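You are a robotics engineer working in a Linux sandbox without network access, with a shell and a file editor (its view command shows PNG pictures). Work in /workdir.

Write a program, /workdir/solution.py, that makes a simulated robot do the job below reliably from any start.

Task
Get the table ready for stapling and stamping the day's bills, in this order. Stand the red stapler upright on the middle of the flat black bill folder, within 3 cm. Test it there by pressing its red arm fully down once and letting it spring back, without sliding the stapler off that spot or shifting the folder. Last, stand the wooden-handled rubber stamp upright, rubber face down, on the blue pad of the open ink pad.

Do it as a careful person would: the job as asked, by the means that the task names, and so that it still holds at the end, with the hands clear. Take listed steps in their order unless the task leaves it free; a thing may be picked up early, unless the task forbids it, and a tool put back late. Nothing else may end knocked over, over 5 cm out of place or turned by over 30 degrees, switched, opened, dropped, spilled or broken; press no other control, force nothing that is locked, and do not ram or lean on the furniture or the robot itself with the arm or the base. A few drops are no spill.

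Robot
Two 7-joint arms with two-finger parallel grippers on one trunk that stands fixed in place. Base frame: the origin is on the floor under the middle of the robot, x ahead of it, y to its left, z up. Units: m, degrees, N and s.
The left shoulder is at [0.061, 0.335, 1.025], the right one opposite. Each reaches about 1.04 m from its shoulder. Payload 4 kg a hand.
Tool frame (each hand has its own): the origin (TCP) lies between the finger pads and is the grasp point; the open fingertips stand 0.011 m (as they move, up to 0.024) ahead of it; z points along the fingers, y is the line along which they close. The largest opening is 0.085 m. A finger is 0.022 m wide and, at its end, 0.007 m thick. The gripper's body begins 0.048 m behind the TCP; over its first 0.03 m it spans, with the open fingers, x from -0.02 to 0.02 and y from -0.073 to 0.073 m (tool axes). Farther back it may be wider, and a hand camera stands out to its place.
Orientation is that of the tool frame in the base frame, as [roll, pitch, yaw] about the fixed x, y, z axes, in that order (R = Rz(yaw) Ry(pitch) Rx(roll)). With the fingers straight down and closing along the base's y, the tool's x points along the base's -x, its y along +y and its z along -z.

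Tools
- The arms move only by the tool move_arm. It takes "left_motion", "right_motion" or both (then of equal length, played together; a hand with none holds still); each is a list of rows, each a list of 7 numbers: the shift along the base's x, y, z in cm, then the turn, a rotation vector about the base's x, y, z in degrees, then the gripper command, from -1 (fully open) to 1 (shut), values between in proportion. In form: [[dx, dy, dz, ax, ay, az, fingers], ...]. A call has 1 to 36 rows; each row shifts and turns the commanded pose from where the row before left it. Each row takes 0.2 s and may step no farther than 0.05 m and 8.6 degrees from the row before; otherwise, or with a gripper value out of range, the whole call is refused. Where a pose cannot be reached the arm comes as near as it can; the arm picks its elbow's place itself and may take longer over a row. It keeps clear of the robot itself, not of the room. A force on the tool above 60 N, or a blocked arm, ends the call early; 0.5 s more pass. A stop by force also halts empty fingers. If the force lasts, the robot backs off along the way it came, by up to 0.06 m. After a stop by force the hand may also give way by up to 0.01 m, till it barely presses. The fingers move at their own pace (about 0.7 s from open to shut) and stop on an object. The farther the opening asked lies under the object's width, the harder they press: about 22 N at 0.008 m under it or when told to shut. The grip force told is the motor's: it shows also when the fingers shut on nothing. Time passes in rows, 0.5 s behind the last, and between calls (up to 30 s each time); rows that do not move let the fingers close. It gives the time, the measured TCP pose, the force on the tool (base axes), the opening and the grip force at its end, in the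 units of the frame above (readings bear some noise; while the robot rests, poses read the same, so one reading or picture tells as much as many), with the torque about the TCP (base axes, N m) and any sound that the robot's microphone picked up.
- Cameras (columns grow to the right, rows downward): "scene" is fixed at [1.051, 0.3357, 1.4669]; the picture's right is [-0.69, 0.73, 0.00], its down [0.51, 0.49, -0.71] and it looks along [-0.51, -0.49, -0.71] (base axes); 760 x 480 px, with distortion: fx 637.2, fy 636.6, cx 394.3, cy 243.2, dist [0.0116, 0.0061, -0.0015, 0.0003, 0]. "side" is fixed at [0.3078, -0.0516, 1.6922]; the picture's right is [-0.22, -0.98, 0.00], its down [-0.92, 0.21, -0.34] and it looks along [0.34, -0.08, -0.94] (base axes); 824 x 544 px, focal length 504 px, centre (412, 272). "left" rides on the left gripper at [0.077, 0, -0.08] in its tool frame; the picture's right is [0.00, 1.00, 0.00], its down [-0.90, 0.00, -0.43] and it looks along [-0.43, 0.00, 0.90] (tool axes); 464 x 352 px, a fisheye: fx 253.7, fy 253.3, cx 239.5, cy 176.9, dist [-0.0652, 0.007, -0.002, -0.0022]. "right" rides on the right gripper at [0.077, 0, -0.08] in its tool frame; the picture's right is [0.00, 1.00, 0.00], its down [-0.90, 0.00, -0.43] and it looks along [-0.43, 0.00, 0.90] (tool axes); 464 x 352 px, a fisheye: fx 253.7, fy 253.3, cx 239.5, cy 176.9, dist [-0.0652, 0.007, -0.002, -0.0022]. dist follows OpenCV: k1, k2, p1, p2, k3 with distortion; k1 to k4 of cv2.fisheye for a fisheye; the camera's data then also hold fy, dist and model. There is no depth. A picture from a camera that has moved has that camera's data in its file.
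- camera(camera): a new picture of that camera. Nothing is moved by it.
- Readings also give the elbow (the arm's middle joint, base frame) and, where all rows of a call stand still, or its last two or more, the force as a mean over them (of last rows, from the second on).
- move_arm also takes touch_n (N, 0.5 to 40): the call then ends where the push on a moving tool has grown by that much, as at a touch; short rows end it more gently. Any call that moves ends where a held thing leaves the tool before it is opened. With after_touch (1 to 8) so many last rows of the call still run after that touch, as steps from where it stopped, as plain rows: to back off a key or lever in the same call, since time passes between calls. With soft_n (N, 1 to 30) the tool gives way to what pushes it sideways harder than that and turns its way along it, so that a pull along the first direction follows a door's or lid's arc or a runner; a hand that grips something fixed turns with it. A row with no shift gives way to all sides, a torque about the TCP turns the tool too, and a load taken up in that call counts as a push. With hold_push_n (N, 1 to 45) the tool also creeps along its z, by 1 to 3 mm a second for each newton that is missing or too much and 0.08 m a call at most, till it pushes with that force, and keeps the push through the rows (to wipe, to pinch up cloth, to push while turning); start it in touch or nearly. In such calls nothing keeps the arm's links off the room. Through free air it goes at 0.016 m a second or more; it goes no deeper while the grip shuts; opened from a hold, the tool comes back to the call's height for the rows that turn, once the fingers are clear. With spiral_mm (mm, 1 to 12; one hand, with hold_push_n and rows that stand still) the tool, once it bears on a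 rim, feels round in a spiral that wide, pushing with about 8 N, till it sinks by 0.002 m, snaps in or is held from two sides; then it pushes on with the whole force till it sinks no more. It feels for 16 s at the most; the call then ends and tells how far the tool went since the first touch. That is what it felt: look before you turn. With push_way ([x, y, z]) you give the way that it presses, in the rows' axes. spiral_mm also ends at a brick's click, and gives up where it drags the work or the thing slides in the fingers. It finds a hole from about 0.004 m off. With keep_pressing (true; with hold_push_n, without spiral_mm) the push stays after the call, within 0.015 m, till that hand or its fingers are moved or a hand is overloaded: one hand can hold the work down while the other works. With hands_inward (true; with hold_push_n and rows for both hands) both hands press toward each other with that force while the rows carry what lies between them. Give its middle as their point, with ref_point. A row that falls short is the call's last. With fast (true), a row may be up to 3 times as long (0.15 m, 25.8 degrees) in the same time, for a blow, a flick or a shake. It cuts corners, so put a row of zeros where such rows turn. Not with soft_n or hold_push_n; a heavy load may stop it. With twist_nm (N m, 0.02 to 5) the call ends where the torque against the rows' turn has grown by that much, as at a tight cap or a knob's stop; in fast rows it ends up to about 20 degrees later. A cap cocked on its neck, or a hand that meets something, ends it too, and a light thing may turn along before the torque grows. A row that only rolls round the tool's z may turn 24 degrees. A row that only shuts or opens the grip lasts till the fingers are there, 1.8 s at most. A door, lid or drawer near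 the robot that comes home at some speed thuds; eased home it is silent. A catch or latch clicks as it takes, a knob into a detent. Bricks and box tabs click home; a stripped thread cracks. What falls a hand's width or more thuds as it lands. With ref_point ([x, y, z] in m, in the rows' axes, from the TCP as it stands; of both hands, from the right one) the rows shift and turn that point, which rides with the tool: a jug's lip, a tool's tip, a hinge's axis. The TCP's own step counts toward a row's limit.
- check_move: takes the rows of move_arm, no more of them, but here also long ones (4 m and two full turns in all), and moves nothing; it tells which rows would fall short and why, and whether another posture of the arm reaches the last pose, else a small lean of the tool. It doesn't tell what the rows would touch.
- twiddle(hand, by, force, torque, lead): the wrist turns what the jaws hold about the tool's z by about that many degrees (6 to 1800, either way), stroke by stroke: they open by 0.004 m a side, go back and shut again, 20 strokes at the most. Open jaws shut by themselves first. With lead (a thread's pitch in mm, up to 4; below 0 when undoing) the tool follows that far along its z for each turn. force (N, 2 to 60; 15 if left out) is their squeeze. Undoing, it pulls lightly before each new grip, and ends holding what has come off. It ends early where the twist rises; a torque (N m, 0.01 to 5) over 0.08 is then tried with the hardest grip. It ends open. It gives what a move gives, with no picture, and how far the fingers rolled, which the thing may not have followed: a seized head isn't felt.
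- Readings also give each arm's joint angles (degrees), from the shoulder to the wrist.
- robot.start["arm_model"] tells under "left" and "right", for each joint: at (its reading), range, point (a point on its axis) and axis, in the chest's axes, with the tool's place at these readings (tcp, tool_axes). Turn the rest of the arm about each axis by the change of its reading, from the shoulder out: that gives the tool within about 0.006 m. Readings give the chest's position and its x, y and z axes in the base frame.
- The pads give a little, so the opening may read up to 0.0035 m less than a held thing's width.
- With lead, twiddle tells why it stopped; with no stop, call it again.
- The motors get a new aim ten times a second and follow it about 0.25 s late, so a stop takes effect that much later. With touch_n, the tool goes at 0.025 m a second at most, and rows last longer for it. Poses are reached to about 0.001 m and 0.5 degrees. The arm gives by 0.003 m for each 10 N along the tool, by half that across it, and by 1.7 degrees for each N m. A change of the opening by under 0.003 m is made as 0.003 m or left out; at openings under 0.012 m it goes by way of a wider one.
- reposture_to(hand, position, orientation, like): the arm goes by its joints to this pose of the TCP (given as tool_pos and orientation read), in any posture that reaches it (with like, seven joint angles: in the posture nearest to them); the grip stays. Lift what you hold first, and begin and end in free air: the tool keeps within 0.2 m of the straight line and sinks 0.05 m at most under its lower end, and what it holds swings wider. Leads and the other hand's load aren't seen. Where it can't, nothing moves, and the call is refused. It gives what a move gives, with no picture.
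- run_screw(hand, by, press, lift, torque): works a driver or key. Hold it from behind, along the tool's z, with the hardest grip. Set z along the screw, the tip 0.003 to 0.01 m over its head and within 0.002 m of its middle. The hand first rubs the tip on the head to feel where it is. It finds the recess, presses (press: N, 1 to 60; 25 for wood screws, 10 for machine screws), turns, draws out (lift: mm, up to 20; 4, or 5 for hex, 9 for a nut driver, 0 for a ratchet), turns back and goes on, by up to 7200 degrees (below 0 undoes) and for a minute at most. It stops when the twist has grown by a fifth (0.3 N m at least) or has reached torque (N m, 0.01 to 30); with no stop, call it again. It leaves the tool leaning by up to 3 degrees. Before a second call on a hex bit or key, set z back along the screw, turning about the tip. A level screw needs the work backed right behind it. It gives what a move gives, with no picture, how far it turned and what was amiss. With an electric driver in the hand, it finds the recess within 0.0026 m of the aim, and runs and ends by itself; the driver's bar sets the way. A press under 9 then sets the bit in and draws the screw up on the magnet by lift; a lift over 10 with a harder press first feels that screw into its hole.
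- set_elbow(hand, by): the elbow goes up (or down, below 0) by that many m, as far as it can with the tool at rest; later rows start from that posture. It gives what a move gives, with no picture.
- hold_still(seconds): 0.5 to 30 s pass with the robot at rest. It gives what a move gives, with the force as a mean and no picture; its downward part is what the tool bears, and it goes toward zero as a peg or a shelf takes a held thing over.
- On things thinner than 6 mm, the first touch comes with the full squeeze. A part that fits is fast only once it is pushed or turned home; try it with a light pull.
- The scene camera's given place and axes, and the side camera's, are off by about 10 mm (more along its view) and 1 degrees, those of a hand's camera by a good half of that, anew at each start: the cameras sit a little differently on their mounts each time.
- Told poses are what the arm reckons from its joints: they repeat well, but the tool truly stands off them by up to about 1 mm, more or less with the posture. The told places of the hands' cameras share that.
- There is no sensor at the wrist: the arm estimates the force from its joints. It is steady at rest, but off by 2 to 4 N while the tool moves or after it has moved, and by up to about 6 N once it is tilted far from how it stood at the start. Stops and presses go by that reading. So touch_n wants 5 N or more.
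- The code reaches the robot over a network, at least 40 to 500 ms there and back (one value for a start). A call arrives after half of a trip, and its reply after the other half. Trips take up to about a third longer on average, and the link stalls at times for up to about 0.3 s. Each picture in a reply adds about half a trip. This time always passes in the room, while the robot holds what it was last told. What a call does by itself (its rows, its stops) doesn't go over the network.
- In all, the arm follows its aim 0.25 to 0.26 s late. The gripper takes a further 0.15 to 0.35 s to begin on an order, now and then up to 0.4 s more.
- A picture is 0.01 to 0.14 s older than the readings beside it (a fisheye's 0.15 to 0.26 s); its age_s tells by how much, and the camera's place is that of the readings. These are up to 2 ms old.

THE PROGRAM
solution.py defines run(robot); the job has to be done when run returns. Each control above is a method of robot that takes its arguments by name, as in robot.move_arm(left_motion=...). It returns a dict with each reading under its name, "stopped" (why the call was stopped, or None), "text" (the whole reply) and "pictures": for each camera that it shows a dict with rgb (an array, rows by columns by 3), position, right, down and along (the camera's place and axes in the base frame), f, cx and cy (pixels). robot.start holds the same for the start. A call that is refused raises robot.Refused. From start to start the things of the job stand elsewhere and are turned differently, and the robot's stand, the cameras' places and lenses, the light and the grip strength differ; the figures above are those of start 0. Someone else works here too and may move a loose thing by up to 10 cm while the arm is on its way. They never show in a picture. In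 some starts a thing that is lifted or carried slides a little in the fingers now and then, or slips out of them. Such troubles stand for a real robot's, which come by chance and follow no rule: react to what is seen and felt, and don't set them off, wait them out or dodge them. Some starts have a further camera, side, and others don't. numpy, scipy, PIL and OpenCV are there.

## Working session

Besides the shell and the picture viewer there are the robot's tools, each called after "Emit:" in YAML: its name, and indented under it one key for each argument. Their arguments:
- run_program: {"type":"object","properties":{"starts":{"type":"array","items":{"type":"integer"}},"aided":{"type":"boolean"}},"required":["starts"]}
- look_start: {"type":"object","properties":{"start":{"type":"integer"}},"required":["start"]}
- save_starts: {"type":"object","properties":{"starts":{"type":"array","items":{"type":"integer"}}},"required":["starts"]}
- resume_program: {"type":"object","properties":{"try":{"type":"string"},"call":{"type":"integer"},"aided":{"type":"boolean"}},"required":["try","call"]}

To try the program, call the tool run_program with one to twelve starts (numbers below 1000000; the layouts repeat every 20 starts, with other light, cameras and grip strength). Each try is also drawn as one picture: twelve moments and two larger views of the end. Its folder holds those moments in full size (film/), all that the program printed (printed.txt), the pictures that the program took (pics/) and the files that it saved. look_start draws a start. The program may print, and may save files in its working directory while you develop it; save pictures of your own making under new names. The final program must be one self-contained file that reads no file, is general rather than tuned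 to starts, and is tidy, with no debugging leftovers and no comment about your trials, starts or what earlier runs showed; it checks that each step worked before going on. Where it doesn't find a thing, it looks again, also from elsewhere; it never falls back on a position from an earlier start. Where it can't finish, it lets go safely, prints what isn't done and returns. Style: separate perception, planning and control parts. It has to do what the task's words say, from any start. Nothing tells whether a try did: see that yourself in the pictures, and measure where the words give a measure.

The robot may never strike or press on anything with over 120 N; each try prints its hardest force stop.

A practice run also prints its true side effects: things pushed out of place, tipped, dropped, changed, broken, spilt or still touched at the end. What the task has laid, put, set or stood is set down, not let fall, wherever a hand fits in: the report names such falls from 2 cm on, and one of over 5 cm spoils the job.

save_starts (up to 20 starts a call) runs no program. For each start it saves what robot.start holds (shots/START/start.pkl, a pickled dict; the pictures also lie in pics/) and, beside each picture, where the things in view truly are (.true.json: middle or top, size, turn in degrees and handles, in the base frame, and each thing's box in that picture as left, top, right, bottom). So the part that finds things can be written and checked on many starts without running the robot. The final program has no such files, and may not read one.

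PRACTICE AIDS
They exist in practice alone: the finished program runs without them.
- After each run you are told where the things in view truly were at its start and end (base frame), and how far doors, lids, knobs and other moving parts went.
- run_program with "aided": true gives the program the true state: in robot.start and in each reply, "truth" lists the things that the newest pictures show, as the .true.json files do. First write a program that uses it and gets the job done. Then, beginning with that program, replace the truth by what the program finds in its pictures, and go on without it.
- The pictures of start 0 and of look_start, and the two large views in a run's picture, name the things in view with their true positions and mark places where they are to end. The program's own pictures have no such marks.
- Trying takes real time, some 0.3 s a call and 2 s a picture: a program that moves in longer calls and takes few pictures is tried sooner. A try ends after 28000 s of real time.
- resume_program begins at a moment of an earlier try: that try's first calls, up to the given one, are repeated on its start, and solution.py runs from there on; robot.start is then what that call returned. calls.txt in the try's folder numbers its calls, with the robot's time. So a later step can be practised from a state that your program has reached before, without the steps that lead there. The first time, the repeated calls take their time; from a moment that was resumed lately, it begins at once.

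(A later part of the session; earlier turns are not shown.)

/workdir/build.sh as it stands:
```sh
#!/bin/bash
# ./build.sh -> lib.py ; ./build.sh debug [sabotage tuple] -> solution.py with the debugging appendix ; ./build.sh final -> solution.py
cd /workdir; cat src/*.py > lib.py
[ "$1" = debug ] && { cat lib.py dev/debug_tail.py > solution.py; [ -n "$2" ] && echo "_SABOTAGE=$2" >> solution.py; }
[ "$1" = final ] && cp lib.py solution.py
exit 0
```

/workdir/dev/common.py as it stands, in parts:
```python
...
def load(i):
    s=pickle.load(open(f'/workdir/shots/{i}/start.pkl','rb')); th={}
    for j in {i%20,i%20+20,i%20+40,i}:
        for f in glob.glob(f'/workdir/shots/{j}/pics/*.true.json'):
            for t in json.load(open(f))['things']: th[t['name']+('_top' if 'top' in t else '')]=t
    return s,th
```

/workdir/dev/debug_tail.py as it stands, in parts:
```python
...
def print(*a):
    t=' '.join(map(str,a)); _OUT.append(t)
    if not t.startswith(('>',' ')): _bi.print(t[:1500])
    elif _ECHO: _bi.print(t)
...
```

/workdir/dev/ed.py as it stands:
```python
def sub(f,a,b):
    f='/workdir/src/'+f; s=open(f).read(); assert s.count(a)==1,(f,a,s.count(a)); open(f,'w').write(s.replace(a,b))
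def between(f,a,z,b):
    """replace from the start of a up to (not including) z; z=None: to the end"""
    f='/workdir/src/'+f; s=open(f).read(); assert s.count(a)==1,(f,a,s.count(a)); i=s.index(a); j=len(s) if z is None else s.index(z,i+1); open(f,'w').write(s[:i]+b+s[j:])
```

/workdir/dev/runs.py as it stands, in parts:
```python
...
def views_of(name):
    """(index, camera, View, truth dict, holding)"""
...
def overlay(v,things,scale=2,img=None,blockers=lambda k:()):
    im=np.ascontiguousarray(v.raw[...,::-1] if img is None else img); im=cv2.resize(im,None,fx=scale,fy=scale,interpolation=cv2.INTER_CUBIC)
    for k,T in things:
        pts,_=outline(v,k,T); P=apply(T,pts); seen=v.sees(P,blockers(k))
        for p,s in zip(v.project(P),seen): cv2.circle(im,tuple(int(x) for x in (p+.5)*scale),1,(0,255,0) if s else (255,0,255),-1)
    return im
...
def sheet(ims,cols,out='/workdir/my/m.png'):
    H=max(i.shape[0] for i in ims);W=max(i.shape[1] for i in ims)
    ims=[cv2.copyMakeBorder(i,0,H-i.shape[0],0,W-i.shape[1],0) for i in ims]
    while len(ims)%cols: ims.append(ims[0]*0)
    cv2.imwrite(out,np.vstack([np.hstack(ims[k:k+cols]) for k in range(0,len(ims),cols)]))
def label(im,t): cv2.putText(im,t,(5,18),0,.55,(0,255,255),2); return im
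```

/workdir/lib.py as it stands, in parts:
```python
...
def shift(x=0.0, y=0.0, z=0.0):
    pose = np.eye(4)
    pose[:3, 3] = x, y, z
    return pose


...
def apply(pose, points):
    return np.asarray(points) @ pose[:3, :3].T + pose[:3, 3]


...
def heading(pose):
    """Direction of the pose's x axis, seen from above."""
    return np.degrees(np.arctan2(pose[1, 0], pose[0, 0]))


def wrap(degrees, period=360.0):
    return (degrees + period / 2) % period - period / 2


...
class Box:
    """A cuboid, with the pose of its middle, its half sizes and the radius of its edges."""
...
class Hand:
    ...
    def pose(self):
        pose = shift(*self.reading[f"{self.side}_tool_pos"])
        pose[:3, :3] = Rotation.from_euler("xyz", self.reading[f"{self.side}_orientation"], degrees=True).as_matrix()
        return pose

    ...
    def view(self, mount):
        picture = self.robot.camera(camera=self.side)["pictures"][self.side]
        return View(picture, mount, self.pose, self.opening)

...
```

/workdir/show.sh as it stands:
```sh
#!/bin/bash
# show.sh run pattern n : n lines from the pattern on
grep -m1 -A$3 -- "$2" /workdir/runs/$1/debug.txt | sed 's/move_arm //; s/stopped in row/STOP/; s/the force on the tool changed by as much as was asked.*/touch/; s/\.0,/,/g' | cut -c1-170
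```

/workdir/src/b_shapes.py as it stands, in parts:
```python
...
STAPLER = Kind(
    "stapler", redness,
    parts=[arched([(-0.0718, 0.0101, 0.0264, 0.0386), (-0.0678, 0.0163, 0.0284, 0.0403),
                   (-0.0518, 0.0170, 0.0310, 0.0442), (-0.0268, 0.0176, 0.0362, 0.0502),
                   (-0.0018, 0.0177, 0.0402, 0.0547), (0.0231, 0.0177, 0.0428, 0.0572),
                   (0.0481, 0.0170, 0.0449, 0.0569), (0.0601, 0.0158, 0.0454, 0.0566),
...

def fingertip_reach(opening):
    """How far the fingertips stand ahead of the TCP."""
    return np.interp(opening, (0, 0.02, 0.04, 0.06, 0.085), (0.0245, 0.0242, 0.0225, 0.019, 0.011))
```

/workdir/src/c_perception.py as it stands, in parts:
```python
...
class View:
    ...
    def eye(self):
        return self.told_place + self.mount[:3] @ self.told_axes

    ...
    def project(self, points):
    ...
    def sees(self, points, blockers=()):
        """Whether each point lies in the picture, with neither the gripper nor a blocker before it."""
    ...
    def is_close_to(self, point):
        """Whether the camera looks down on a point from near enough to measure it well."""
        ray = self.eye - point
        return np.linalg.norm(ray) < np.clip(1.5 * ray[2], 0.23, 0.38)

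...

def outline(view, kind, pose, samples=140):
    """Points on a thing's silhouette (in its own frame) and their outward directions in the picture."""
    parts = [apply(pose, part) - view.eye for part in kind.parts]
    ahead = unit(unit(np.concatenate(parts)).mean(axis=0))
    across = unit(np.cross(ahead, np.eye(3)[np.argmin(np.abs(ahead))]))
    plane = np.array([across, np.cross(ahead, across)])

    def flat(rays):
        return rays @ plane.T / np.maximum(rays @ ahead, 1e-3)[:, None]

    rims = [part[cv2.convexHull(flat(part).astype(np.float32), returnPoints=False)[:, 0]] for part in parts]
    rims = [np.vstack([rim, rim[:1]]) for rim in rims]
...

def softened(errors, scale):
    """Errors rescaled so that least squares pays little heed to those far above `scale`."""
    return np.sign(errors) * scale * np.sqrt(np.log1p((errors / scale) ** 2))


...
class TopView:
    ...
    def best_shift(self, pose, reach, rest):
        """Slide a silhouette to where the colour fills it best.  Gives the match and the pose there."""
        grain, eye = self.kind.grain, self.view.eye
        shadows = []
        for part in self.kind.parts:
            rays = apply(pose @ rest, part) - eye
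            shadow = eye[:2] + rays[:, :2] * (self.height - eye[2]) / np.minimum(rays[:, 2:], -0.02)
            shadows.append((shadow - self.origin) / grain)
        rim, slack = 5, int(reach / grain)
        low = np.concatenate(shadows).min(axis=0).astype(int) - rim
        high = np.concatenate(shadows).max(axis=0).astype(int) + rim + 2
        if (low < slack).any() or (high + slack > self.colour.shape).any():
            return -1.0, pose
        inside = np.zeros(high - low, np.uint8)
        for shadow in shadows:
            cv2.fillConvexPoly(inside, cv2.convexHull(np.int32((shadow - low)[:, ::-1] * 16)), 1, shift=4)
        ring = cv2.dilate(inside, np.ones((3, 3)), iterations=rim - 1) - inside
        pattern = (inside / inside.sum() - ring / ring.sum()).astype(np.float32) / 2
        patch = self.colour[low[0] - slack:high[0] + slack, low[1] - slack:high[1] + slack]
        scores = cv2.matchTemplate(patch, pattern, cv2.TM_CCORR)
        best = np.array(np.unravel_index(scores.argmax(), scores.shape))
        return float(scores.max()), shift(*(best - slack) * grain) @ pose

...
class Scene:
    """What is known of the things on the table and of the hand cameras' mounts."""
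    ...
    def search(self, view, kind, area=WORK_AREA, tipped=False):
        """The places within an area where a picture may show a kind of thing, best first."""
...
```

View /workdir/my/m.png

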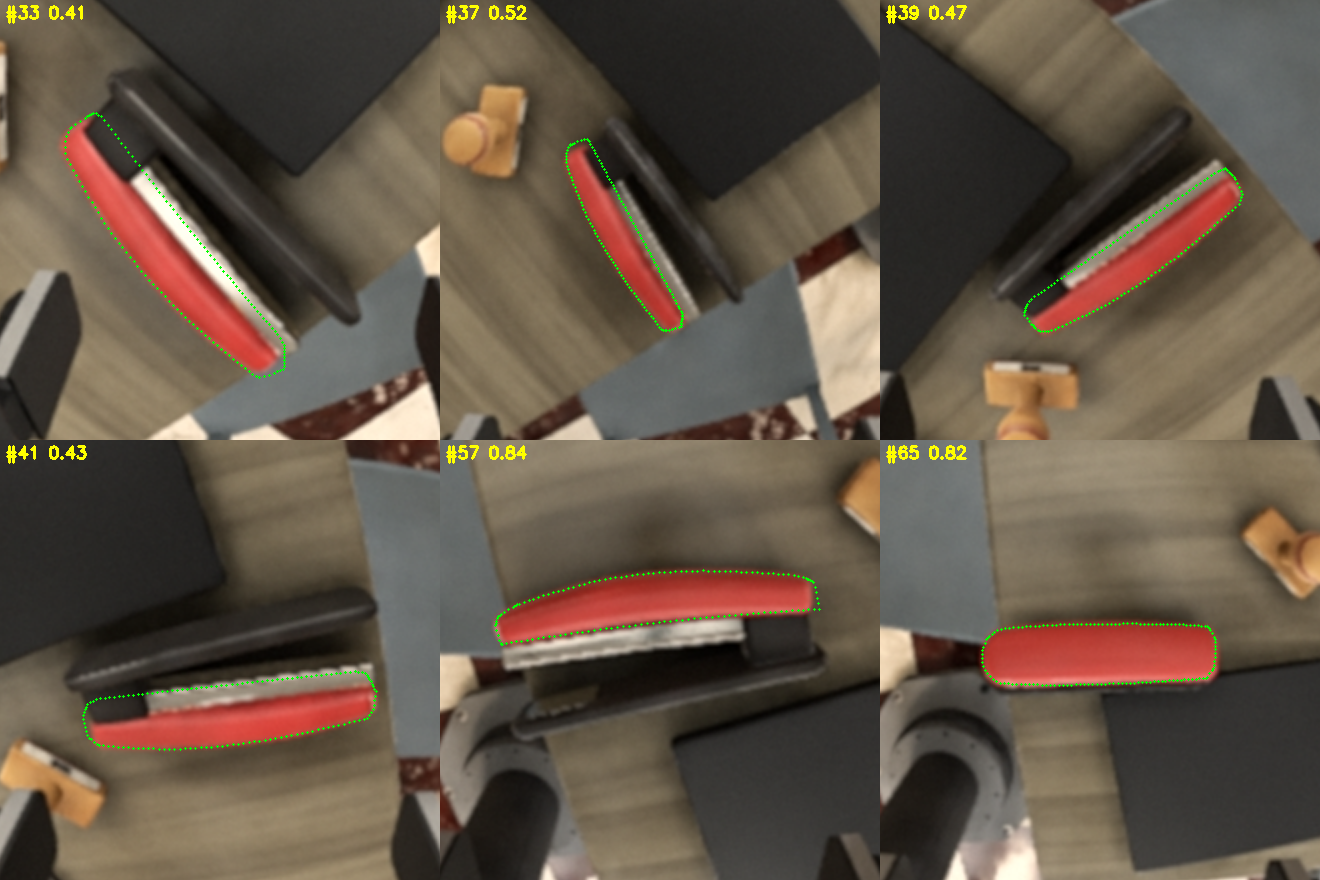

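```bash
cd /workdir && python - <<'EOF'
import pickle
L=pickle.load(open('runs/012_start33/log.pkl','rb'))
for i in (66,67,69,74,76):
    m,kw,r=L[i]; print(i,m,r.get('left_joint angles'),r.get('left_elbow')); print('   ',r['text'][:520].replace('\n',' | '))
EOF
./show.sh 012_start33 "held thing left" 12 | cut -c1-170;  grep -n "SABOTAGE stamp\|held thing left" runs/012_start25/debug.txt | cut -c1-100; ./show.sh 012_start25 "SABOTAGE stapler" 400 | grep -A45 "> pick_up \['stamp" | grep -v "bill folder@\|stapler@\|update\|camera" | cut -c1-150 | tail -22
```

```text
66 move_arm [53.2, 46.0, 33.7, 87.1, -28.6, 55.8, -119.2] [0.2479, 0.0902, 1.315]
    t: 131.3 | left_tool_pos: [0.5006, 0.0347, 0.8261] | left_orientation: [179.9, -0.1, 107.9] | left_contact_force: [0.7, 0.8, -1.5] | left_torque: [-0.08, 0.2, 0.0] | left_width: 0.0348 | left_grasp_force: 39.8 | left_joint angles: [53.2, 46.0, 33.7, 87.1, -28.6, 55.8, -119.2] | left_elbow: [0.2479, 0.0902, 1.315] | right_tool_pos: [0.4088, -0.4852, 1.1201] | right_orientation: [179.9, 0.2, 119.9] | right_contact_force: [0.2, -0.2, 1.9] | right_torque: [-0.06, -0.07, -0.04] | right_width: 0.0852 | right_grasp_force: 0.0 | right_joint angles: [-5
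67 move_arm [100.0, 67.9, 65.1, 112.8, -24.8, 13.2, -149.7] [0.0012, -0.0581, 1.177]
    t: 133.9 | left_tool_pos: [0.5009, 0.0344, 0.8228] | left_orientation: [127.8, 0.0, 107.6] | left_contact_force: [0.0, 1.7, -4.0] | left_torque: [-0.14, 0.02, -0.05] | left_width: 0.0348 | left_grasp_force: 39.9 | left_joint angles: [100.0, 67.9, 65.1, 112.8, -24.8, 13.2, -149.7] | left_elbow: [0.0012, -0.0581, 1.177] | left hand out of reach, approached as far as the arm can: row 10 (row 10: the arm would meet the robot's body; short by 0.0 m and 5.0 degrees) | right_tool_pos: [0.4088, -0.4852, 1.1201] | right_orientation: [179.9, 0.2,
69 move_arm [100.0, 67.9, 65.0, 112.8, -24.8, 13.3, -149.7] [0.0012, -0.0581, 1.177]
    t: 136.2 | left_tool_pos: [0.5007, 0.034, 0.8226] | left_orientation: [127.9, 0.0, 107.5] | left_contact_force: [-1.0, 2.0, -1.9] | left_torque: [-0.19, 0.03, -0.16] | left_width: 0.06 | left_grasp_force: 0.9 | left_joint angles: [100.0, 67.9, 65.0, 112.8, -24.8, 13.3, -149.7] | left_elbow: [0.0012, -0.0581, 1.177] | left hand out of reach, approached as far as the arm can: row 1 (row 1: the arm would meet the robot's body; short by 0.008 m and 0.0 degrees) | right_tool_pos: [0.4088, -0.4852, 1.1201] | right_orientation: [179.9, 0.2, 11
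74 move_arm [100.8, 70.4, 63.6, 112.9, -27.0, 12.6, -150.5] [-0.006, -0.0629, 1.1601]
    t: 144.4 | left_tool_pos: [0.4915, 0.031, 0.802] | left_orientation: [128.0, 0.0, 107.5] | left_contact_force: [0.4, 2.6, -1.4] | left_torque: [-0.19, 0.01, -0.2] | left_width: 0.0644 | left_grasp_force: 0.0 | left_joint angles: [100.8, 70.4, 63.6, 112.9, -27.0, 12.6, -150.5] | left_elbow: [-0.006, -0.0629, 1.1601] | left hand out of reach, approached as far as the arm can: row 2 (row 2: the arm would meet the robot's body; short by 0.008 m and 0.0 degrees) | right_tool_pos: [0.4088, -0.4852, 1.1201] | right_orientation: [179.9, 0.2, 11
76 move_arm [100.8, 70.4, 63.6, 112.9, -27.0, 12.7, -150.5] [-0.006, -0.0629, 1.1601]
    t: 146.6 | left_tool_pos: [0.4918, 0.0311, 0.8021] | left_orientation: [128.0, 0.0, 107.5] | left_contact_force: [0.4, 2.6, -1.4] | left_torque: [-0.19, 0.01, -0.2] | left_width: 0.0644 | left_grasp_force: 0.1 | left_joint angles: [100.8, 70.4, 63.6, 112.9, -27.0, 12.7, -150.5] | left_elbow: [-0.006, -0.0629, 1.1601] | left hand out of reach, approached as far as the arm can: row 1 (row 1: the arm would meet the robot's body; short by 0.014 m and 3.0 degrees) | right_tool_pos: [0.4088, -0.4851, 1.1201] | right_orientation: [179.9, 0.2, 
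  #44 t88.8 left n6  pos[0.6562, 0.0409, 0.8307] rpy[-180, 0, -73.0] F[-0.1, 0.4, 0.4] w0.0000 g32 STOP 6 (left hand): the held thing left the tool; the commanded pose is
Setback: the left hand did not finish a move: STOP 6 (left hand): the held thing left the tool; the commanded pose is now the measured one.
> recover []
  #45 t90.0 left n3  pos[0.6563, 0.041, 0.8307] rpy[-180, 0, -73.0] F[-0.2, 0.4, 0.2] w0.0000 g32  
  #46 t91.6 left n1  pos[0.6563, 0.041, 0.8307] rpy[-180, 0, -73.0] F[-0.2, 0.4, 0.2] w0.0644 g0  
  #47 t94.0 left n9  pos[0.6557, 0.0414, 0.926] rpy[-180, 0, -73.0] F[0.1, 0, -0.1] w0.0644 g0  
  #48 t95.2 left n1  pos[0.6557, 0.0414, 0.9259] rpy[-180, 0, -73.0] F[0.1, 0, -0.1] w0.0852 g0  
> place_stapler []
> stand ['stapler', 'bill folder']
> confirm ['stapler', 'bill folder']
  #49 camera left
    update 1.0s mount[1.1, -7, -2.4, 0.4, 0.3, -0.0]
      stapler@(0.654,0.048,0.750) h107 tilt0 fit0.88 sh1.00 m0.00 ERR(-0,0,0)/-0 ttilt0
272:  #113 t229.7 move_arm left n11  pos[0.6157, -0.0819, 0.8442] rpy[180.0, -30.0, -63.0] F[-0.7, 1
273:Setback: the left hand did not finish a move: stopped in row 6 (left hand): the held thing left 
      ink pad@(0.735,-0.023,0.750) h-2 tilt0 fit0.97 sh1.00 m0.00 ERR(1,-0,0)/-0 ttiltNone
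  #123 t250.1 left n17  pos[0.5884, -0.0938, 0.9279] rpy[180, -10, 40.0] F[-1.6, 1.3, 0.6] w0.0848 g0  
      stamp@(0.611,-0.072,0.750) h88 tilt0 fit0.67 sh1.00 m0.00 ERR(2,-1,0)/-2 ttilt0
      ink pad@(0.735,-0.022,0.750) h-2 tilt0 fit0.97 sh0.77 m0.00 ERR(1,1,0)/-0 ttiltNone
> plan_transfer ['stamp', 'ink pad']
> work_with ['left']
> hover ['', 'stamp']
  #125 t255.4 left n9  pos[0.6206, -0.0406, 0.899] rpy[180, 20, 73.0] F[-0.7, 0.2, -1.2] w0.0848 g0  
      stamp@(0.611,-0.071,0.750) h90 tilt0 fit0.76 sh1.00 m0.00 ERR(2,0,0)/-0 ttilt0
      ink pad@(0.735,-0.023,0.750) h-2 tilt0 fit0.92 sh1.00 m0.00 ERR(1,0,0)/0 ttiltNone
  #127 t258.3 left n1  pos[0.6205, -0.0406, 0.8988] rpy[180, 20, 72.0] F[-0.6, 0.2, -1.3] w0.0640 g0  
  #128 t259.7 left n3  pos[0.6192, -0.0393, 0.8994] rpy[-180, 20, 75.0] F[0.1, 0, -1.0] w0.0640 g0  
  #129 t264.7 left n21 {'touch_n': 6.0} pos[0.6116, -0.0717, 0.8094] rpy[-180, 20, 75.0] F[-0.5, 1, -0.3] w0.0640 g0  
  #131 t267.3 left n1  pos[0.6119, -0.0716, 0.81] rpy[-180, 20, 75.0] F[-0.6, 1, -0.4] w0.0309 g42  
  #132 t269.3 left n6  pos[0.6116, -0.0717, 0.8451] rpy[-180, 20, 75.0] F[0.3, 0, -1.9] w0.0309 g42  
> bring_to ['stamp', 'ink pad']
> check_load []
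    in hand 0.1s stamp@(0.612,-0.071,0.786) h89 tilt1 fit0.76 sh0.66 m0.00 ERR(1,1,1)/-1 ttilt1 moved[0.1, 1, 1.2] turned[0.6, -0.3, -0.4]
      ink pad@(0.735,-0.023,0.750) h-2 tilt0 fit0.95 sh0.71 m0.00 ERR(1,0,0)/0 ttiltNone
  #134 t275.5 left n19  pos[0.7355, -0.0231, 0.8429] rpy[180, 21, 158.0] F[-2.2, 1, 1.2] w0.0309 g43  
> check_load []
    in hand 0.0s stamp@(0.737,-0.025,0.783) h174 tilt2 fit0.79 sh0.62 m0.00 ERR(0,-1,0)/-0 ttilt1 moved[1.2, -2.2, -0.9] turned[-2.1, -0.3, 0.6]
```

```bash
cd /workdir && python - <<'EOF'
import pickle,glob,re,numpy as np
for d in sorted(glob.glob('runs/0*/log.pkl')):
    L=pickle.load(open(d,'rb')); s=''
    for h,sg in(('left',1),('right',-1)):
        E=np.array([r[h+'_elbow'] for m,kw,r in L if h+'_elbow' in r]); i=np.argmin(np.hypot(E[:,0]+.05,E[:,1])); s+=f' {h} nearest {E[i].round(2)} lowest {E[:,2].min():.2f}'
    t={x for m,kw,r in L for x in re.findall(r'\(row \d+: ([^;)]*)',r.get('text',''))}
    print(d[5:-8],s,t or '')
print(L[0][2]['arm_model']['left']['point'],L[0][2]['arm_model']['left']['axis'])
EOF
```

```text
Traceback (most recent call last):
  File "<stdin>", line 5, in <module>
IndexError: too many indices for array: array is 1-dimensional, but 2 were indexed
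```

View /workdir/runs/012_start33/film.png

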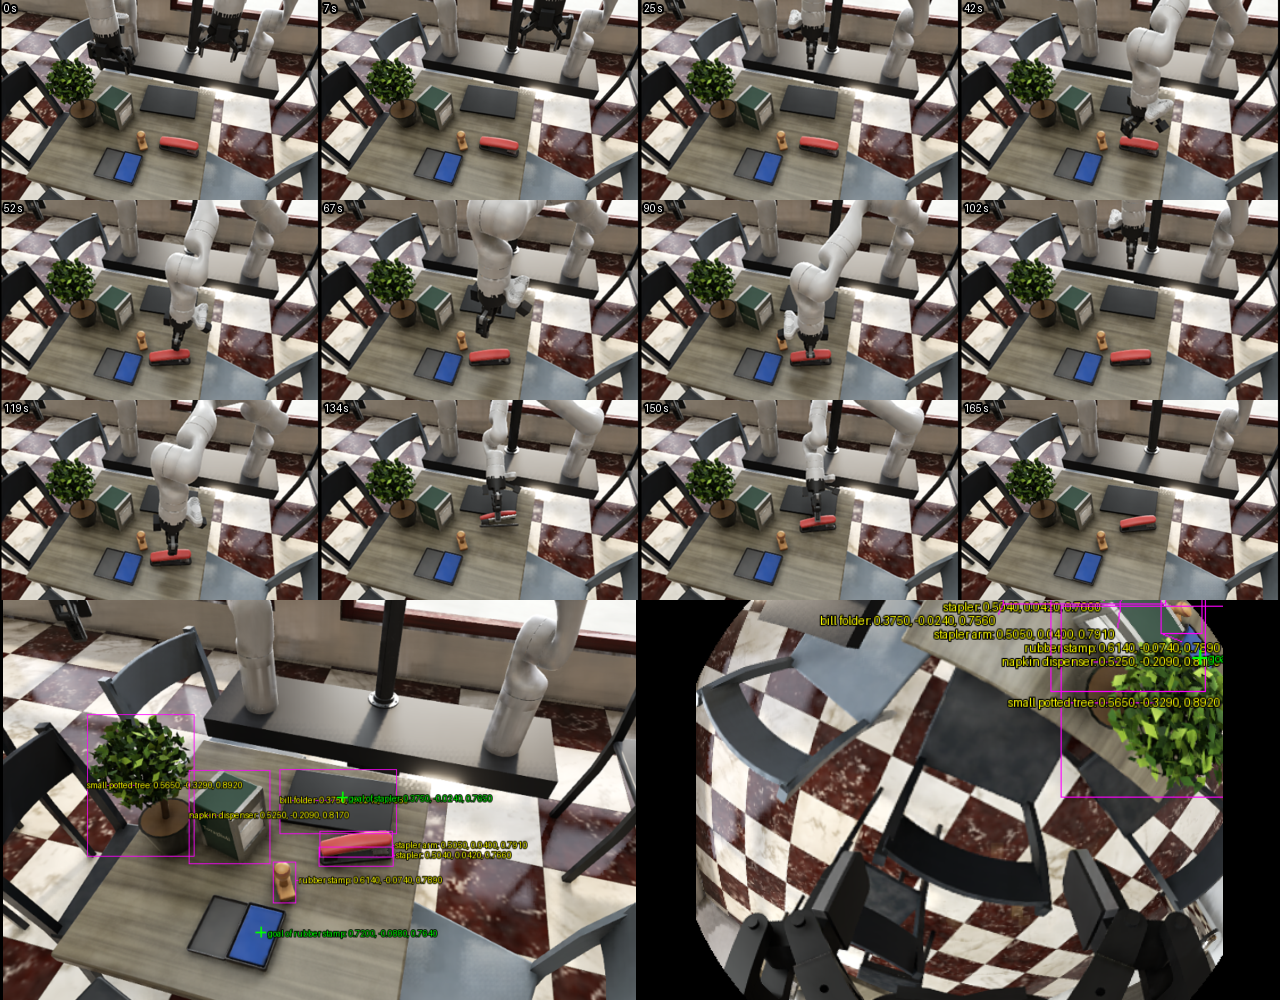

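```bash
cd /workdir && python - <<'EOF'
import pickle,glob,re,numpy as np
for d in sorted(glob.glob('runs/0*/log.pkl')):
    L=pickle.load(open(d,'rb')); s=''
    try:
      for h,sg in(('left',1),('right',-1)):
        E=np.array([r[h+'_elbow'] for m,kw,r in L if h+'_elbow' in r]); i=np.argmin(np.hypot(E[:,0]+.05,E[:,1])); s+=f' {h} nearest {E[i].round(2)} lowest {E[:,2].min():.2f}'
    except Exception: continue
    t={x for m,kw,r in L for x in re.findall(r'\(row \d+: ([^;)]*)',r.get('text',''))}
    print(d[5:-8],s,t or '')
print(np.round(L[0][2]['arm_model']['left']['point'],3).tolist())
EOF
```

```text
008_start0  left nearest [0.28 0.13 1.32] lowest 1.14 right nearest [ 0.33 -0.08  1.23] lowest 1.14 
008_start10  left nearest [0.23 0.22 1.4 ] lowest 1.34 right nearest [ 0.11 -0.39  1.44] lowest 1.39 
008_start11  left nearest [0.17 0.12 1.37] lowest 1.20 right nearest [ 0.1  -0.44  1.43] lowest 1.42 
008_start3  left nearest [0.15 0.08 1.35] lowest 1.19 right nearest [ 0.23 -0.45  1.39] lowest 1.37 
008_start4  left nearest [0.16 0.09 1.35] lowest 1.26 right nearest [ 0.11 -0.4   1.44] lowest 1.42 
008_start6  left nearest [0.17 0.05 1.32] lowest 1.14 right nearest [ 0.11 -0.39  1.44] lowest 1.42 
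008_start8  left nearest [0.18 0.16 1.39] lowest 1.09 right nearest [ 0.24 -0.47  1.38] lowest 1.36 
008_start9  left nearest [0.05 0.03 1.32] lowest 1.22 right nearest [ 0.19 -0.48  1.39] lowest 1.38 {'the arm would meet the other arm'}
010_start10  left nearest [0.14 0.14 1.39] lowest 1.12 right nearest [ 0.11 -0.39  1.44] lowest 1.39 
010_start2  left nearest [0.17 0.01 1.27] lowest 1.18 right nearest [ 0.24 -0.47  1.38] lowest 1.36 
010_start4  left nearest [0.17 0.14 1.38] lowest 1.02 right nearest [ 0.11 -0.4   1.44] lowest 1.42 
010_start9  left nearest [ 0.03 -0.03  1.24] lowest 1.16 right nearest [ 0.19 -0.48  1.39] lowest 1.38 
011_start1  left nearest [0.24 0.09 1.32] lowest 1.18 right nearest [ 0.11 -0.4   1.44] lowest 1.40 
011_start12  left nearest [0.25 0.17 1.36] lowest 1.25 right nearest [ 0.4  -0.27  1.26] lowest 1.17 
011_start13  left nearest [0.16 0.18 1.4 ] lowest 1.19 right nearest [ 0.1  -0.44  1.43] lowest 1.39 
011_start14  left nearest [0.31 0.25 1.35] lowest 1.09 right nearest [ 0.1  -0.42  1.43] lowest 1.39 
011_start15  left nearest [0.1  0.07 1.36] lowest 1.19 right nearest [ 0.29 -0.05  1.24] lowest 1.17 
011_start16  left nearest [0.2  0.13 1.37] lowest 1.16 right nearest [ 0.1  -0.42  1.43] lowest 1.39 
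011_start17  left nearest [0.13 0.11 1.38] lowest 1.22 right nearest [ 0.1  -0.44  1.43] lowest 1.39 
011_start18  left nearest [0.19 0.07 1.33] lowest 1.17 right nearest [ 0.21 -0.47  1.39] lowest 1.38 
011_start19  left nearest [0.13 0.08 1.36] lowest 1.18 right nearest [ 0.19 -0.48  1.39] lowest 1.38 
011_start5  left nearest [0.17 0.07 1.34] lowest 1.21 right nearest [ 0.24 -0.46  1.38] lowest 1.37 
012_start21  left nearest [ 0.02 -0.09  1.04] lowest 1.04 right nearest [ 0.3  -0.17  1.33] lowest 1.32 
012_start25  left nearest [0.15 0.15 1.39] lowest 1.20 right nearest [ 0.11 -0.4   1.44] lowest 1.38 
012_start33  left nearest [-0.01 -0.06  1.16] lowest 1.16 right nearest [ 0.11 -0.4   1.44] lowest 1.38 {"the arm would meet the robot's body"}
012_start37  left nearest [ 0.1  -0.04  1.23] lowest 1.23 right nearest [ 0.15 -0.28  1.43] lowest 1.39 
012_start38  left nearest [ 0.08 -0.08  1.12] lowest 1.12 right nearest [ 0.1  -0.44  1.43] lowest 1.42 
012_start4  left nearest [ 0.   -0.06  1.17] lowest 1.06 right nearest [ 0.11 -0.4   1.44] lowest 1.42 
[[0.06, 0.33, -0.128], [0.058, 0.335, 0.0], [0.162, 0.381, 0.177], [0.265, 0.416, 0.357], [0.42, 0.278, 0.339], [0.501, 0.211, 0.328], [0.501, 0.21, 0.16]]
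```

```bash
cd /workdir && python - <<'EOF'
import pickle,glob,re,numpy as np
L=pickle.load(open('runs/008_start9/log.pkl','rb'))
for i,(m,kw,r) in enumerate(L):
    if 'other arm' in r.get('text',''):
        print(i,[k for k in kw],r['left_tool_pos'],r['left_orientation'],r['left_elbow'],r['right_tool_pos'],r['right_elbow'],re.findall(r'\| ([^|]*other arm[^|]*)',r['text']))
        for j in range(i-3,i): print('  ',j,L[j][0],list(L[j][1]),L[j][2].get('left_tool_pos'),L[j][2].get('right_tool_pos'))
EOF
grep -n Setback runs/008_start9/debug.txt
```

```text
65 ['left_motion'] [0.1594, -0.2363, 0.8245] [179.1, 1.6, -90.2] [0.1079, 0.0159, 1.3] [0.4064, -0.4842, 1.1205] [0.1052, -0.5578, 1.3759] []
   62 camera ['camera'] None None
   63 move_arm ['left_motion'] [0.2976, -0.279, 0.8242] [0.4065, -0.4842, 1.1206]
   64 camera ['camera'] None None
69 ['left_motion'] [0.1596, -0.2371, 0.8267] [179.1, 1.5, -90.3] [0.1101, 0.0169, 1.3011] [0.4064, -0.4842, 1.1206] [0.1052, -0.5578, 1.3759] []
   66 move_arm ['left_motion', 'touch_n'] [0.1587, -0.2356, 0.7825] [0.4065, -0.4842, 1.1205]
   67 move_arm ['left_motion', 'touch_n'] [0.1589, -0.2354, 0.7824] [0.4064, -0.4842, 1.1205]
   68 move_arm ['left_motion'] [0.159, -0.2355, 0.7819] [0.4065, -0.4842, 1.1206]
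85 ['left_motion'] [0.1581, -0.2318, 0.974] [-179.9, -0.1, -106.7] [0.113, 0.0719, 1.3532] [0.4064, -0.4842, 1.1206] [0.1052, -0.5578, 1.3759] []
   82 camera ['camera'] None None
   83 move_arm ['left_motion'] [0.1574, -0.2317, 0.9902] [0.4064, -0.4842, 1.1206]
   84 camera ['camera'] None None
92 ['left_motion'] [0.1585, -0.2336, 0.9832] [-179.8, -0.2, -111.3] [0.115, 0.073, 1.3529] [0.4065, -0.4842, 1.1205] [0.1052, -0.5578, 1.3759] []
   89 camera ['camera'] None None
   90 move_arm ['left_motion'] [0.1593, -0.2338, 0.9905] [0.4064, -0.4842, 1.1205]
   91 camera ['camera'] None None
100 ['left_motion'] [0.1582, -0.2347, 0.8921] [179.9, 0.4, -80.1] [0.175, 0.0539, 1.321] [0.4065, -0.4842, 1.1206] [0.1052, -0.5578, 1.3759] []
   97 camera ['camera'] None None
   98 move_arm ['left_motion'] [0.1571, -0.233, 0.9303] [0.4064, -0.4842, 1.1205]
   99 camera ['camera'] None None
103 ['left_motion'] [0.1581, -0.2348, 0.8923] [179.9, 0.4, -80.0] [0.175, 0.0539, 1.321] [0.4065, -0.4842, 1.1205] [0.1052, -0.5578, 1.3759] []
   100 move_arm ['left_motion'] [0.1582, -0.2347, 0.8921] [0.4065, -0.4842, 1.1206]
   101 camera ['camera'] None None
   102 move_arm ['left_motion'] [0.1581, -0.2348, 0.8923] [0.4064, -0.4842, 1.1205]
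104 ['left_motion', 'touch_n'] [0.1582, -0.235, 0.8906] [179.9, 0.4, -80.0] [0.1751, 0.053, 1.32] [0.4065, -0.4842, 1.1206] [0.1052, -0.5578, 1.3759] []
   101 camera ['camera'] None None
   102 move_arm ['left_motion'] [0.1581, -0.2348, 0.8923] [0.4064, -0.4842, 1.1205]
   103 move_arm ['left_motion'] [0.1581, -0.2348, 0.8923] [0.4065, -0.4842, 1.1205]
113 ['left_motion'] [0.1617, -0.2351, 0.9722] [179.9, 0.1, -108.9] [0.186, 0.0731, 1.3339] [0.4064, -0.4842, 1.1206] [0.1052, -0.5578, 1.3759] []
   110 camera ['camera'] None None
   111 move_arm ['left_motion'] [0.1619, -0.2348, 0.9897] [0.4064, -0.4842, 1.1205]
   112 camera ['camera'] None None
119 ['left_motion'] [0.1616, -0.2361, 0.9823] [180.0, -0.5, -113.3] [0.185, 0.0771, 1.337] [0.4064, -0.4842, 1.1205] [0.1052, -0.5578, 1.3759] []
   116 camera ['camera'] None None
   117 move_arm ['left_motion'] [0.1613, -0.2355, 0.9906] [0.4064, -0.4842, 1.1205]
   118 camera ['camera'] None None
94:Setback: the stapler does not stand well on the bill folder yet.
166:Setback: the bill folder is not under the stapler.
230:Setback: the left hand did not finish a move: it fell short.
258:Setback: the left hand did not finish a move: it fell short.
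301:Setback: the grip on the stapler is 0 mm wide.
328:Setback: the left hand did not finish a move: it fell short.
354:Setback: the left hand did not finish a move: it fell short.
```

```bash
cd /workdir && export OMP_NUM_THREADS=1 OPENBLAS_NUM_THREADS=1 && python - <<'EOF'
import sys; sys.path.insert(0,'dev')
from ed import *
sub('c_perception.py','''def outline(view, kind, pose, samples=140):
    """Points on a thing's silhouette (in its own frame) and their outward directions in the picture."""
    parts = [apply(pose, part) - view.eye for part in kind.parts]
''','''def coloured_parts(kind, pose, eye):
    """A thing's parts as seen from an eye.  The stapler's shell is open below: from there only its near flank shows."""
    x, y, z = apply(np.linalg.inv(pose), eye)
    from_below = kind is STAPLER and z < shell_edge(x)
    return [apply(pose, part[part[:, 1] * np.sign(y) > -1e-5] if from_below else part) - eye for part in kind.parts]


def outline(view, kind, pose, samples=140):
    """Points on a thing's silhouette (in its own frame) and their outward directions in the picture."""
    parts = coloured_parts(kind, pose, view.eye)
''')
sub('c_perception.py','''        for part in self.kind.parts:
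            rays = apply(pose @ rest, part) - eye
''','''        for rays in coloured_parts(self.kind, pose @ rest, eye):
''')
sub('b_shapes.py','''def fingertip_reach(opening):''','''def shell_edge(x):
    """Height of the lower edge of the stapler's shell, which rises toward the nose."""
    return 0.0385 + 0.135 * x


def fingertip_reach(opening):''')
sub('c_perception.py','''def softened(errors, scale):''','''def nose_brightness(view, pose):
    """How much brighter a lying stapler is under its nose, where steel shows, than at its black hinge."""
    grey, levels = view.rgb.min(axis=2), []
    for end in (1, -1):
        points = [(end * x, 0.012 * np.sign(pose[2, 1]), shell_edge(end * x) - under)
                  for x, under in product((0.046, 0.052, 0.058), (0.003, 0.005, 0.007, 0.009))]
        levels.append(ndimage.map_coordinates(grey, view.project(apply(pose, points)).T[::-1], order=1).mean())
    return levels[0] - levels[1]


def softened(errors, scale):''')
EOF
./build.sh; cat > my/v4.py <<'EOF'
import sys; sys.path.insert(0,'dev')
from runs import *
ims=[]
for run in ('012_start21','012_start38','012_start4'):
    for i,c,v,th,hold in views_of(run):
        if c in('left','right') and not hold and th['stapler']['tilt']>80:
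            S=Scene(); cpos=np.array(th['stapler']['centre'])
            if not v.is_close_to(cpos) or not v.sees(cpos[None])[0]: continue
            fs=S.search(v,STAPLER,Box(shift(*cpos[:2],.75),np.array([.13,.13,0])),True)
            print(run,i,[(round(wrap(heading(f.pose)-th['stapler']['yaw']-180)),round(float(f.pose[2,1])),round(f.match,2),round(f.fit,2),round(float(nose_brightness(v,f.pose)))) for f in fs[:4]])
            x,y=np.clip(v.project(cpos).astype(int),110,[354,242])
            ims.append(label(overlay(v,[(STAPLER,fs[0].pose)],1.0 and 2)[2*y-160:2*y+160,2*x-160:2*x+160].copy(),f'#{i} {fs[0].fit:.2f}'))
sheet(ims[:12],4)
EOF
python my/v4.py
```

```text
012_start21 33 [(0, 1, 0.73, np.float64(0.84), 28), (167, -1, 0.82, np.float64(0.68), -38), (-8, -1, 0.67, np.float64(0.33), -24), (-173, 1, 0.64, np.float64(0.28), 24)]
012_start21 35 [(0, 1, 0.76, np.float64(0.89), 33), (167, -1, 0.82, np.float64(0.76), -36), (-16, -1, 0.66, np.float64(0.37), 18), (178, 1, 0.63, np.float64(0.37), -10)]
012_start21 37 [(0, 1, 0.74, np.float64(0.91), 36), (167, -1, 0.83, np.float64(0.8), -38), (-13, -1, 0.71, np.float64(0.44), -8), (-178, 1, 0.69, np.float64(0.46), 6)]
012_start21 39 [(0, 1, 0.75, np.float64(0.93), 30), (168, -1, 0.83, np.float64(0.73), -38), (-11, -1, 0.68, np.float64(0.34), -28), (-177, 1, 0.66, np.float64(0.34), 28)]
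012_start21 41 [(0, 1, 0.74, np.float64(0.85), 26), (167, -1, 0.81, np.float64(0.68), -33), (-8, -1, 0.62, np.float64(0.3), -21), (-174, 1, 0.62, np.float64(0.26), 24)]
012_start21 49 [(0, 1, 0.8, np.float64(0.9), 30), (167, -1, 0.79, np.float64(0.76), -39), (-177, 1, 0.71, np.float64(0.36), 23), (-11, -1, 0.69, np.float64(0.38), -19)]
012_start21 51 [(0, 1, 0.78, np.float64(0.93), 43), (166, -1, 0.78, np.float64(0.82), -46), (-17, -1, 0.75, np.float64(0.51), 18), (180, 1, 0.74, np.float64(0.47), 10)]
012_start21 53 [(0, 1, 0.78, np.float64(0.93), 47), (166, -1, 0.78, np.float64(0.82), -49), (-17, -1, 0.76, np.float64(0.51), 18), (179, 1, 0.74, np.float64(0.46), 1)]
012_start21 55 [(-1, 1, 0.78, np.float64(0.91), 53), (166, -1, 0.82, np.float64(0.84), -56), (-16, -1, 0.78, np.float64(0.52), -9), (179, 1, 0.74, np.float64(0.5), 8)]
012_start21 57 [(-1, 1, 0.79, np.float64(0.84), 74), (165, -1, 0.8, np.float64(0.81), -70), (-15, -1, 0.75, np.float64(0.38), 1), (178, 1, 0.73, np.float64(0.39), -7)]
012_start38 33 [(0, 1, 0.76, np.float64(0.9), 39), (167, -1, 0.75, np.float64(0.64), -48), (-178, 1, 0.7, np.float64(0.39), 3), (-13, -1, 0.65, np.float64(0.38), -8)]
012_start38 35 [(0, 1, 0.82, np.float64(0.82), 44), (168, -1, 0.75, np.float64(0.75), -26)]
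012_start38 37 [(0, 1, 0.8, np.float64(0.93), 59), (0, 1, 0.8, np.float64(0.93), 59), (167, -1, 0.8, np.float64(0.78), -50), (167, -1, 0.8, np.float64(0.78), -50)]
012_start38 39 [(-1, 1, 0.8, np.float64(0.63), 28), (165, -1, 0.81, np.float64(0.61), -2), (-16, -1, 0.77, np.float64(0.43), -39), (178, 1, 0.74, np.float64(0.45), 41)]
012_start38 41 [(166, -1, 0.8, np.float64(0.71), -3), (166, -1, 0.8, np.float64(0.71), -3), (-1, 1, 0.78, np.float64(0.73), 40), (-1, 1, 0.78, np.float64(0.73), 40)]
012_start38 49 [(0, 1, 0.75, np.float64(0.72), 33), (0, 1, 0.75, np.float64(0.72), 33), (165, -1, 0.77, np.float64(0.69), -17), (165, -1, 0.77, np.float64(0.69), -17)]
012_start38 51 [(0, 1, 0.76, np.float64(0.74), 29), (0, 1, 0.76, np.float64(0.74), 29), (165, -1, 0.77, np.float64(0.7), -13), (165, -1, 0.77, np.float64(0.7), -13)]
012_start38 53 [(0, 1, 0.27, np.float64(0.94), 87), (168, -1, 0.29, np.float64(0.86), -89), (173, 0, 0.21, np.float64(0.9), -34), (-171, 1, 0.23, np.float64(0.75), 0)]
012_start38 55 [(0, 1, 0.8, np.float64(0.8), 18), (166, -1, 0.77, np.float64(0.76), 6), (178, 1, 0.73, np.float64(0.54), 63), (-16, -1, 0.74, np.float64(0.51), -73)]
012_start38 57 [(0, 1, 0.82, np.float64(0.82), 62), (167, -1, 0.77, np.float64(0.69), -34), (-178, 1, 0.73, np.float64(0.49), -18), (-13, -1, 0.72, np.float64(0.46), 13)]
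012_start38 59 [(0, 1, 0.82, np.float64(0.84), 47), (167, -1, 0.74, np.float64(0.68), -30), (-7, -1, 0.62, np.float64(0.3), -22), (-171, 1, 0.63, np.float64(0.27), 29)]
012_start4 33 [(0, 1, 0.78, np.float64(0.85), 77), (167, -1, 0.7, np.float64(0.62), -138), (-178, 1, 0.7, np.float64(0.41), -25), (-12, -1, 0.65, np.float64(0.4), 26)]
012_start4 35 [(0, 1, 0.8, np.float64(0.93), 110), (166, -1, 0.77, np.float64(0.88), -118), (177, 1, 0.75, np.float64(0.53), 1), (-17, -1, 0.74, np.float64(0.54), -4)]
012_start4 37 [(0, 1, 0.83, np.float64(0.87), 46), (167, -1, 0.76, np.float64(0.7), -55), (-9, -1, 0.66, np.float64(0.35), 6), (-174, 1, 0.67, np.float64(0.31), -5)]
012_start4 39 [(0, 1, 0.81, np.float64(0.85), 33), (167, -1, 0.75, np.float64(0.67), -44), (177, 1, 0.62, np.float64(0.33), -5), (-18, -1, 0.62, np.float64(0.3), 8)]
```

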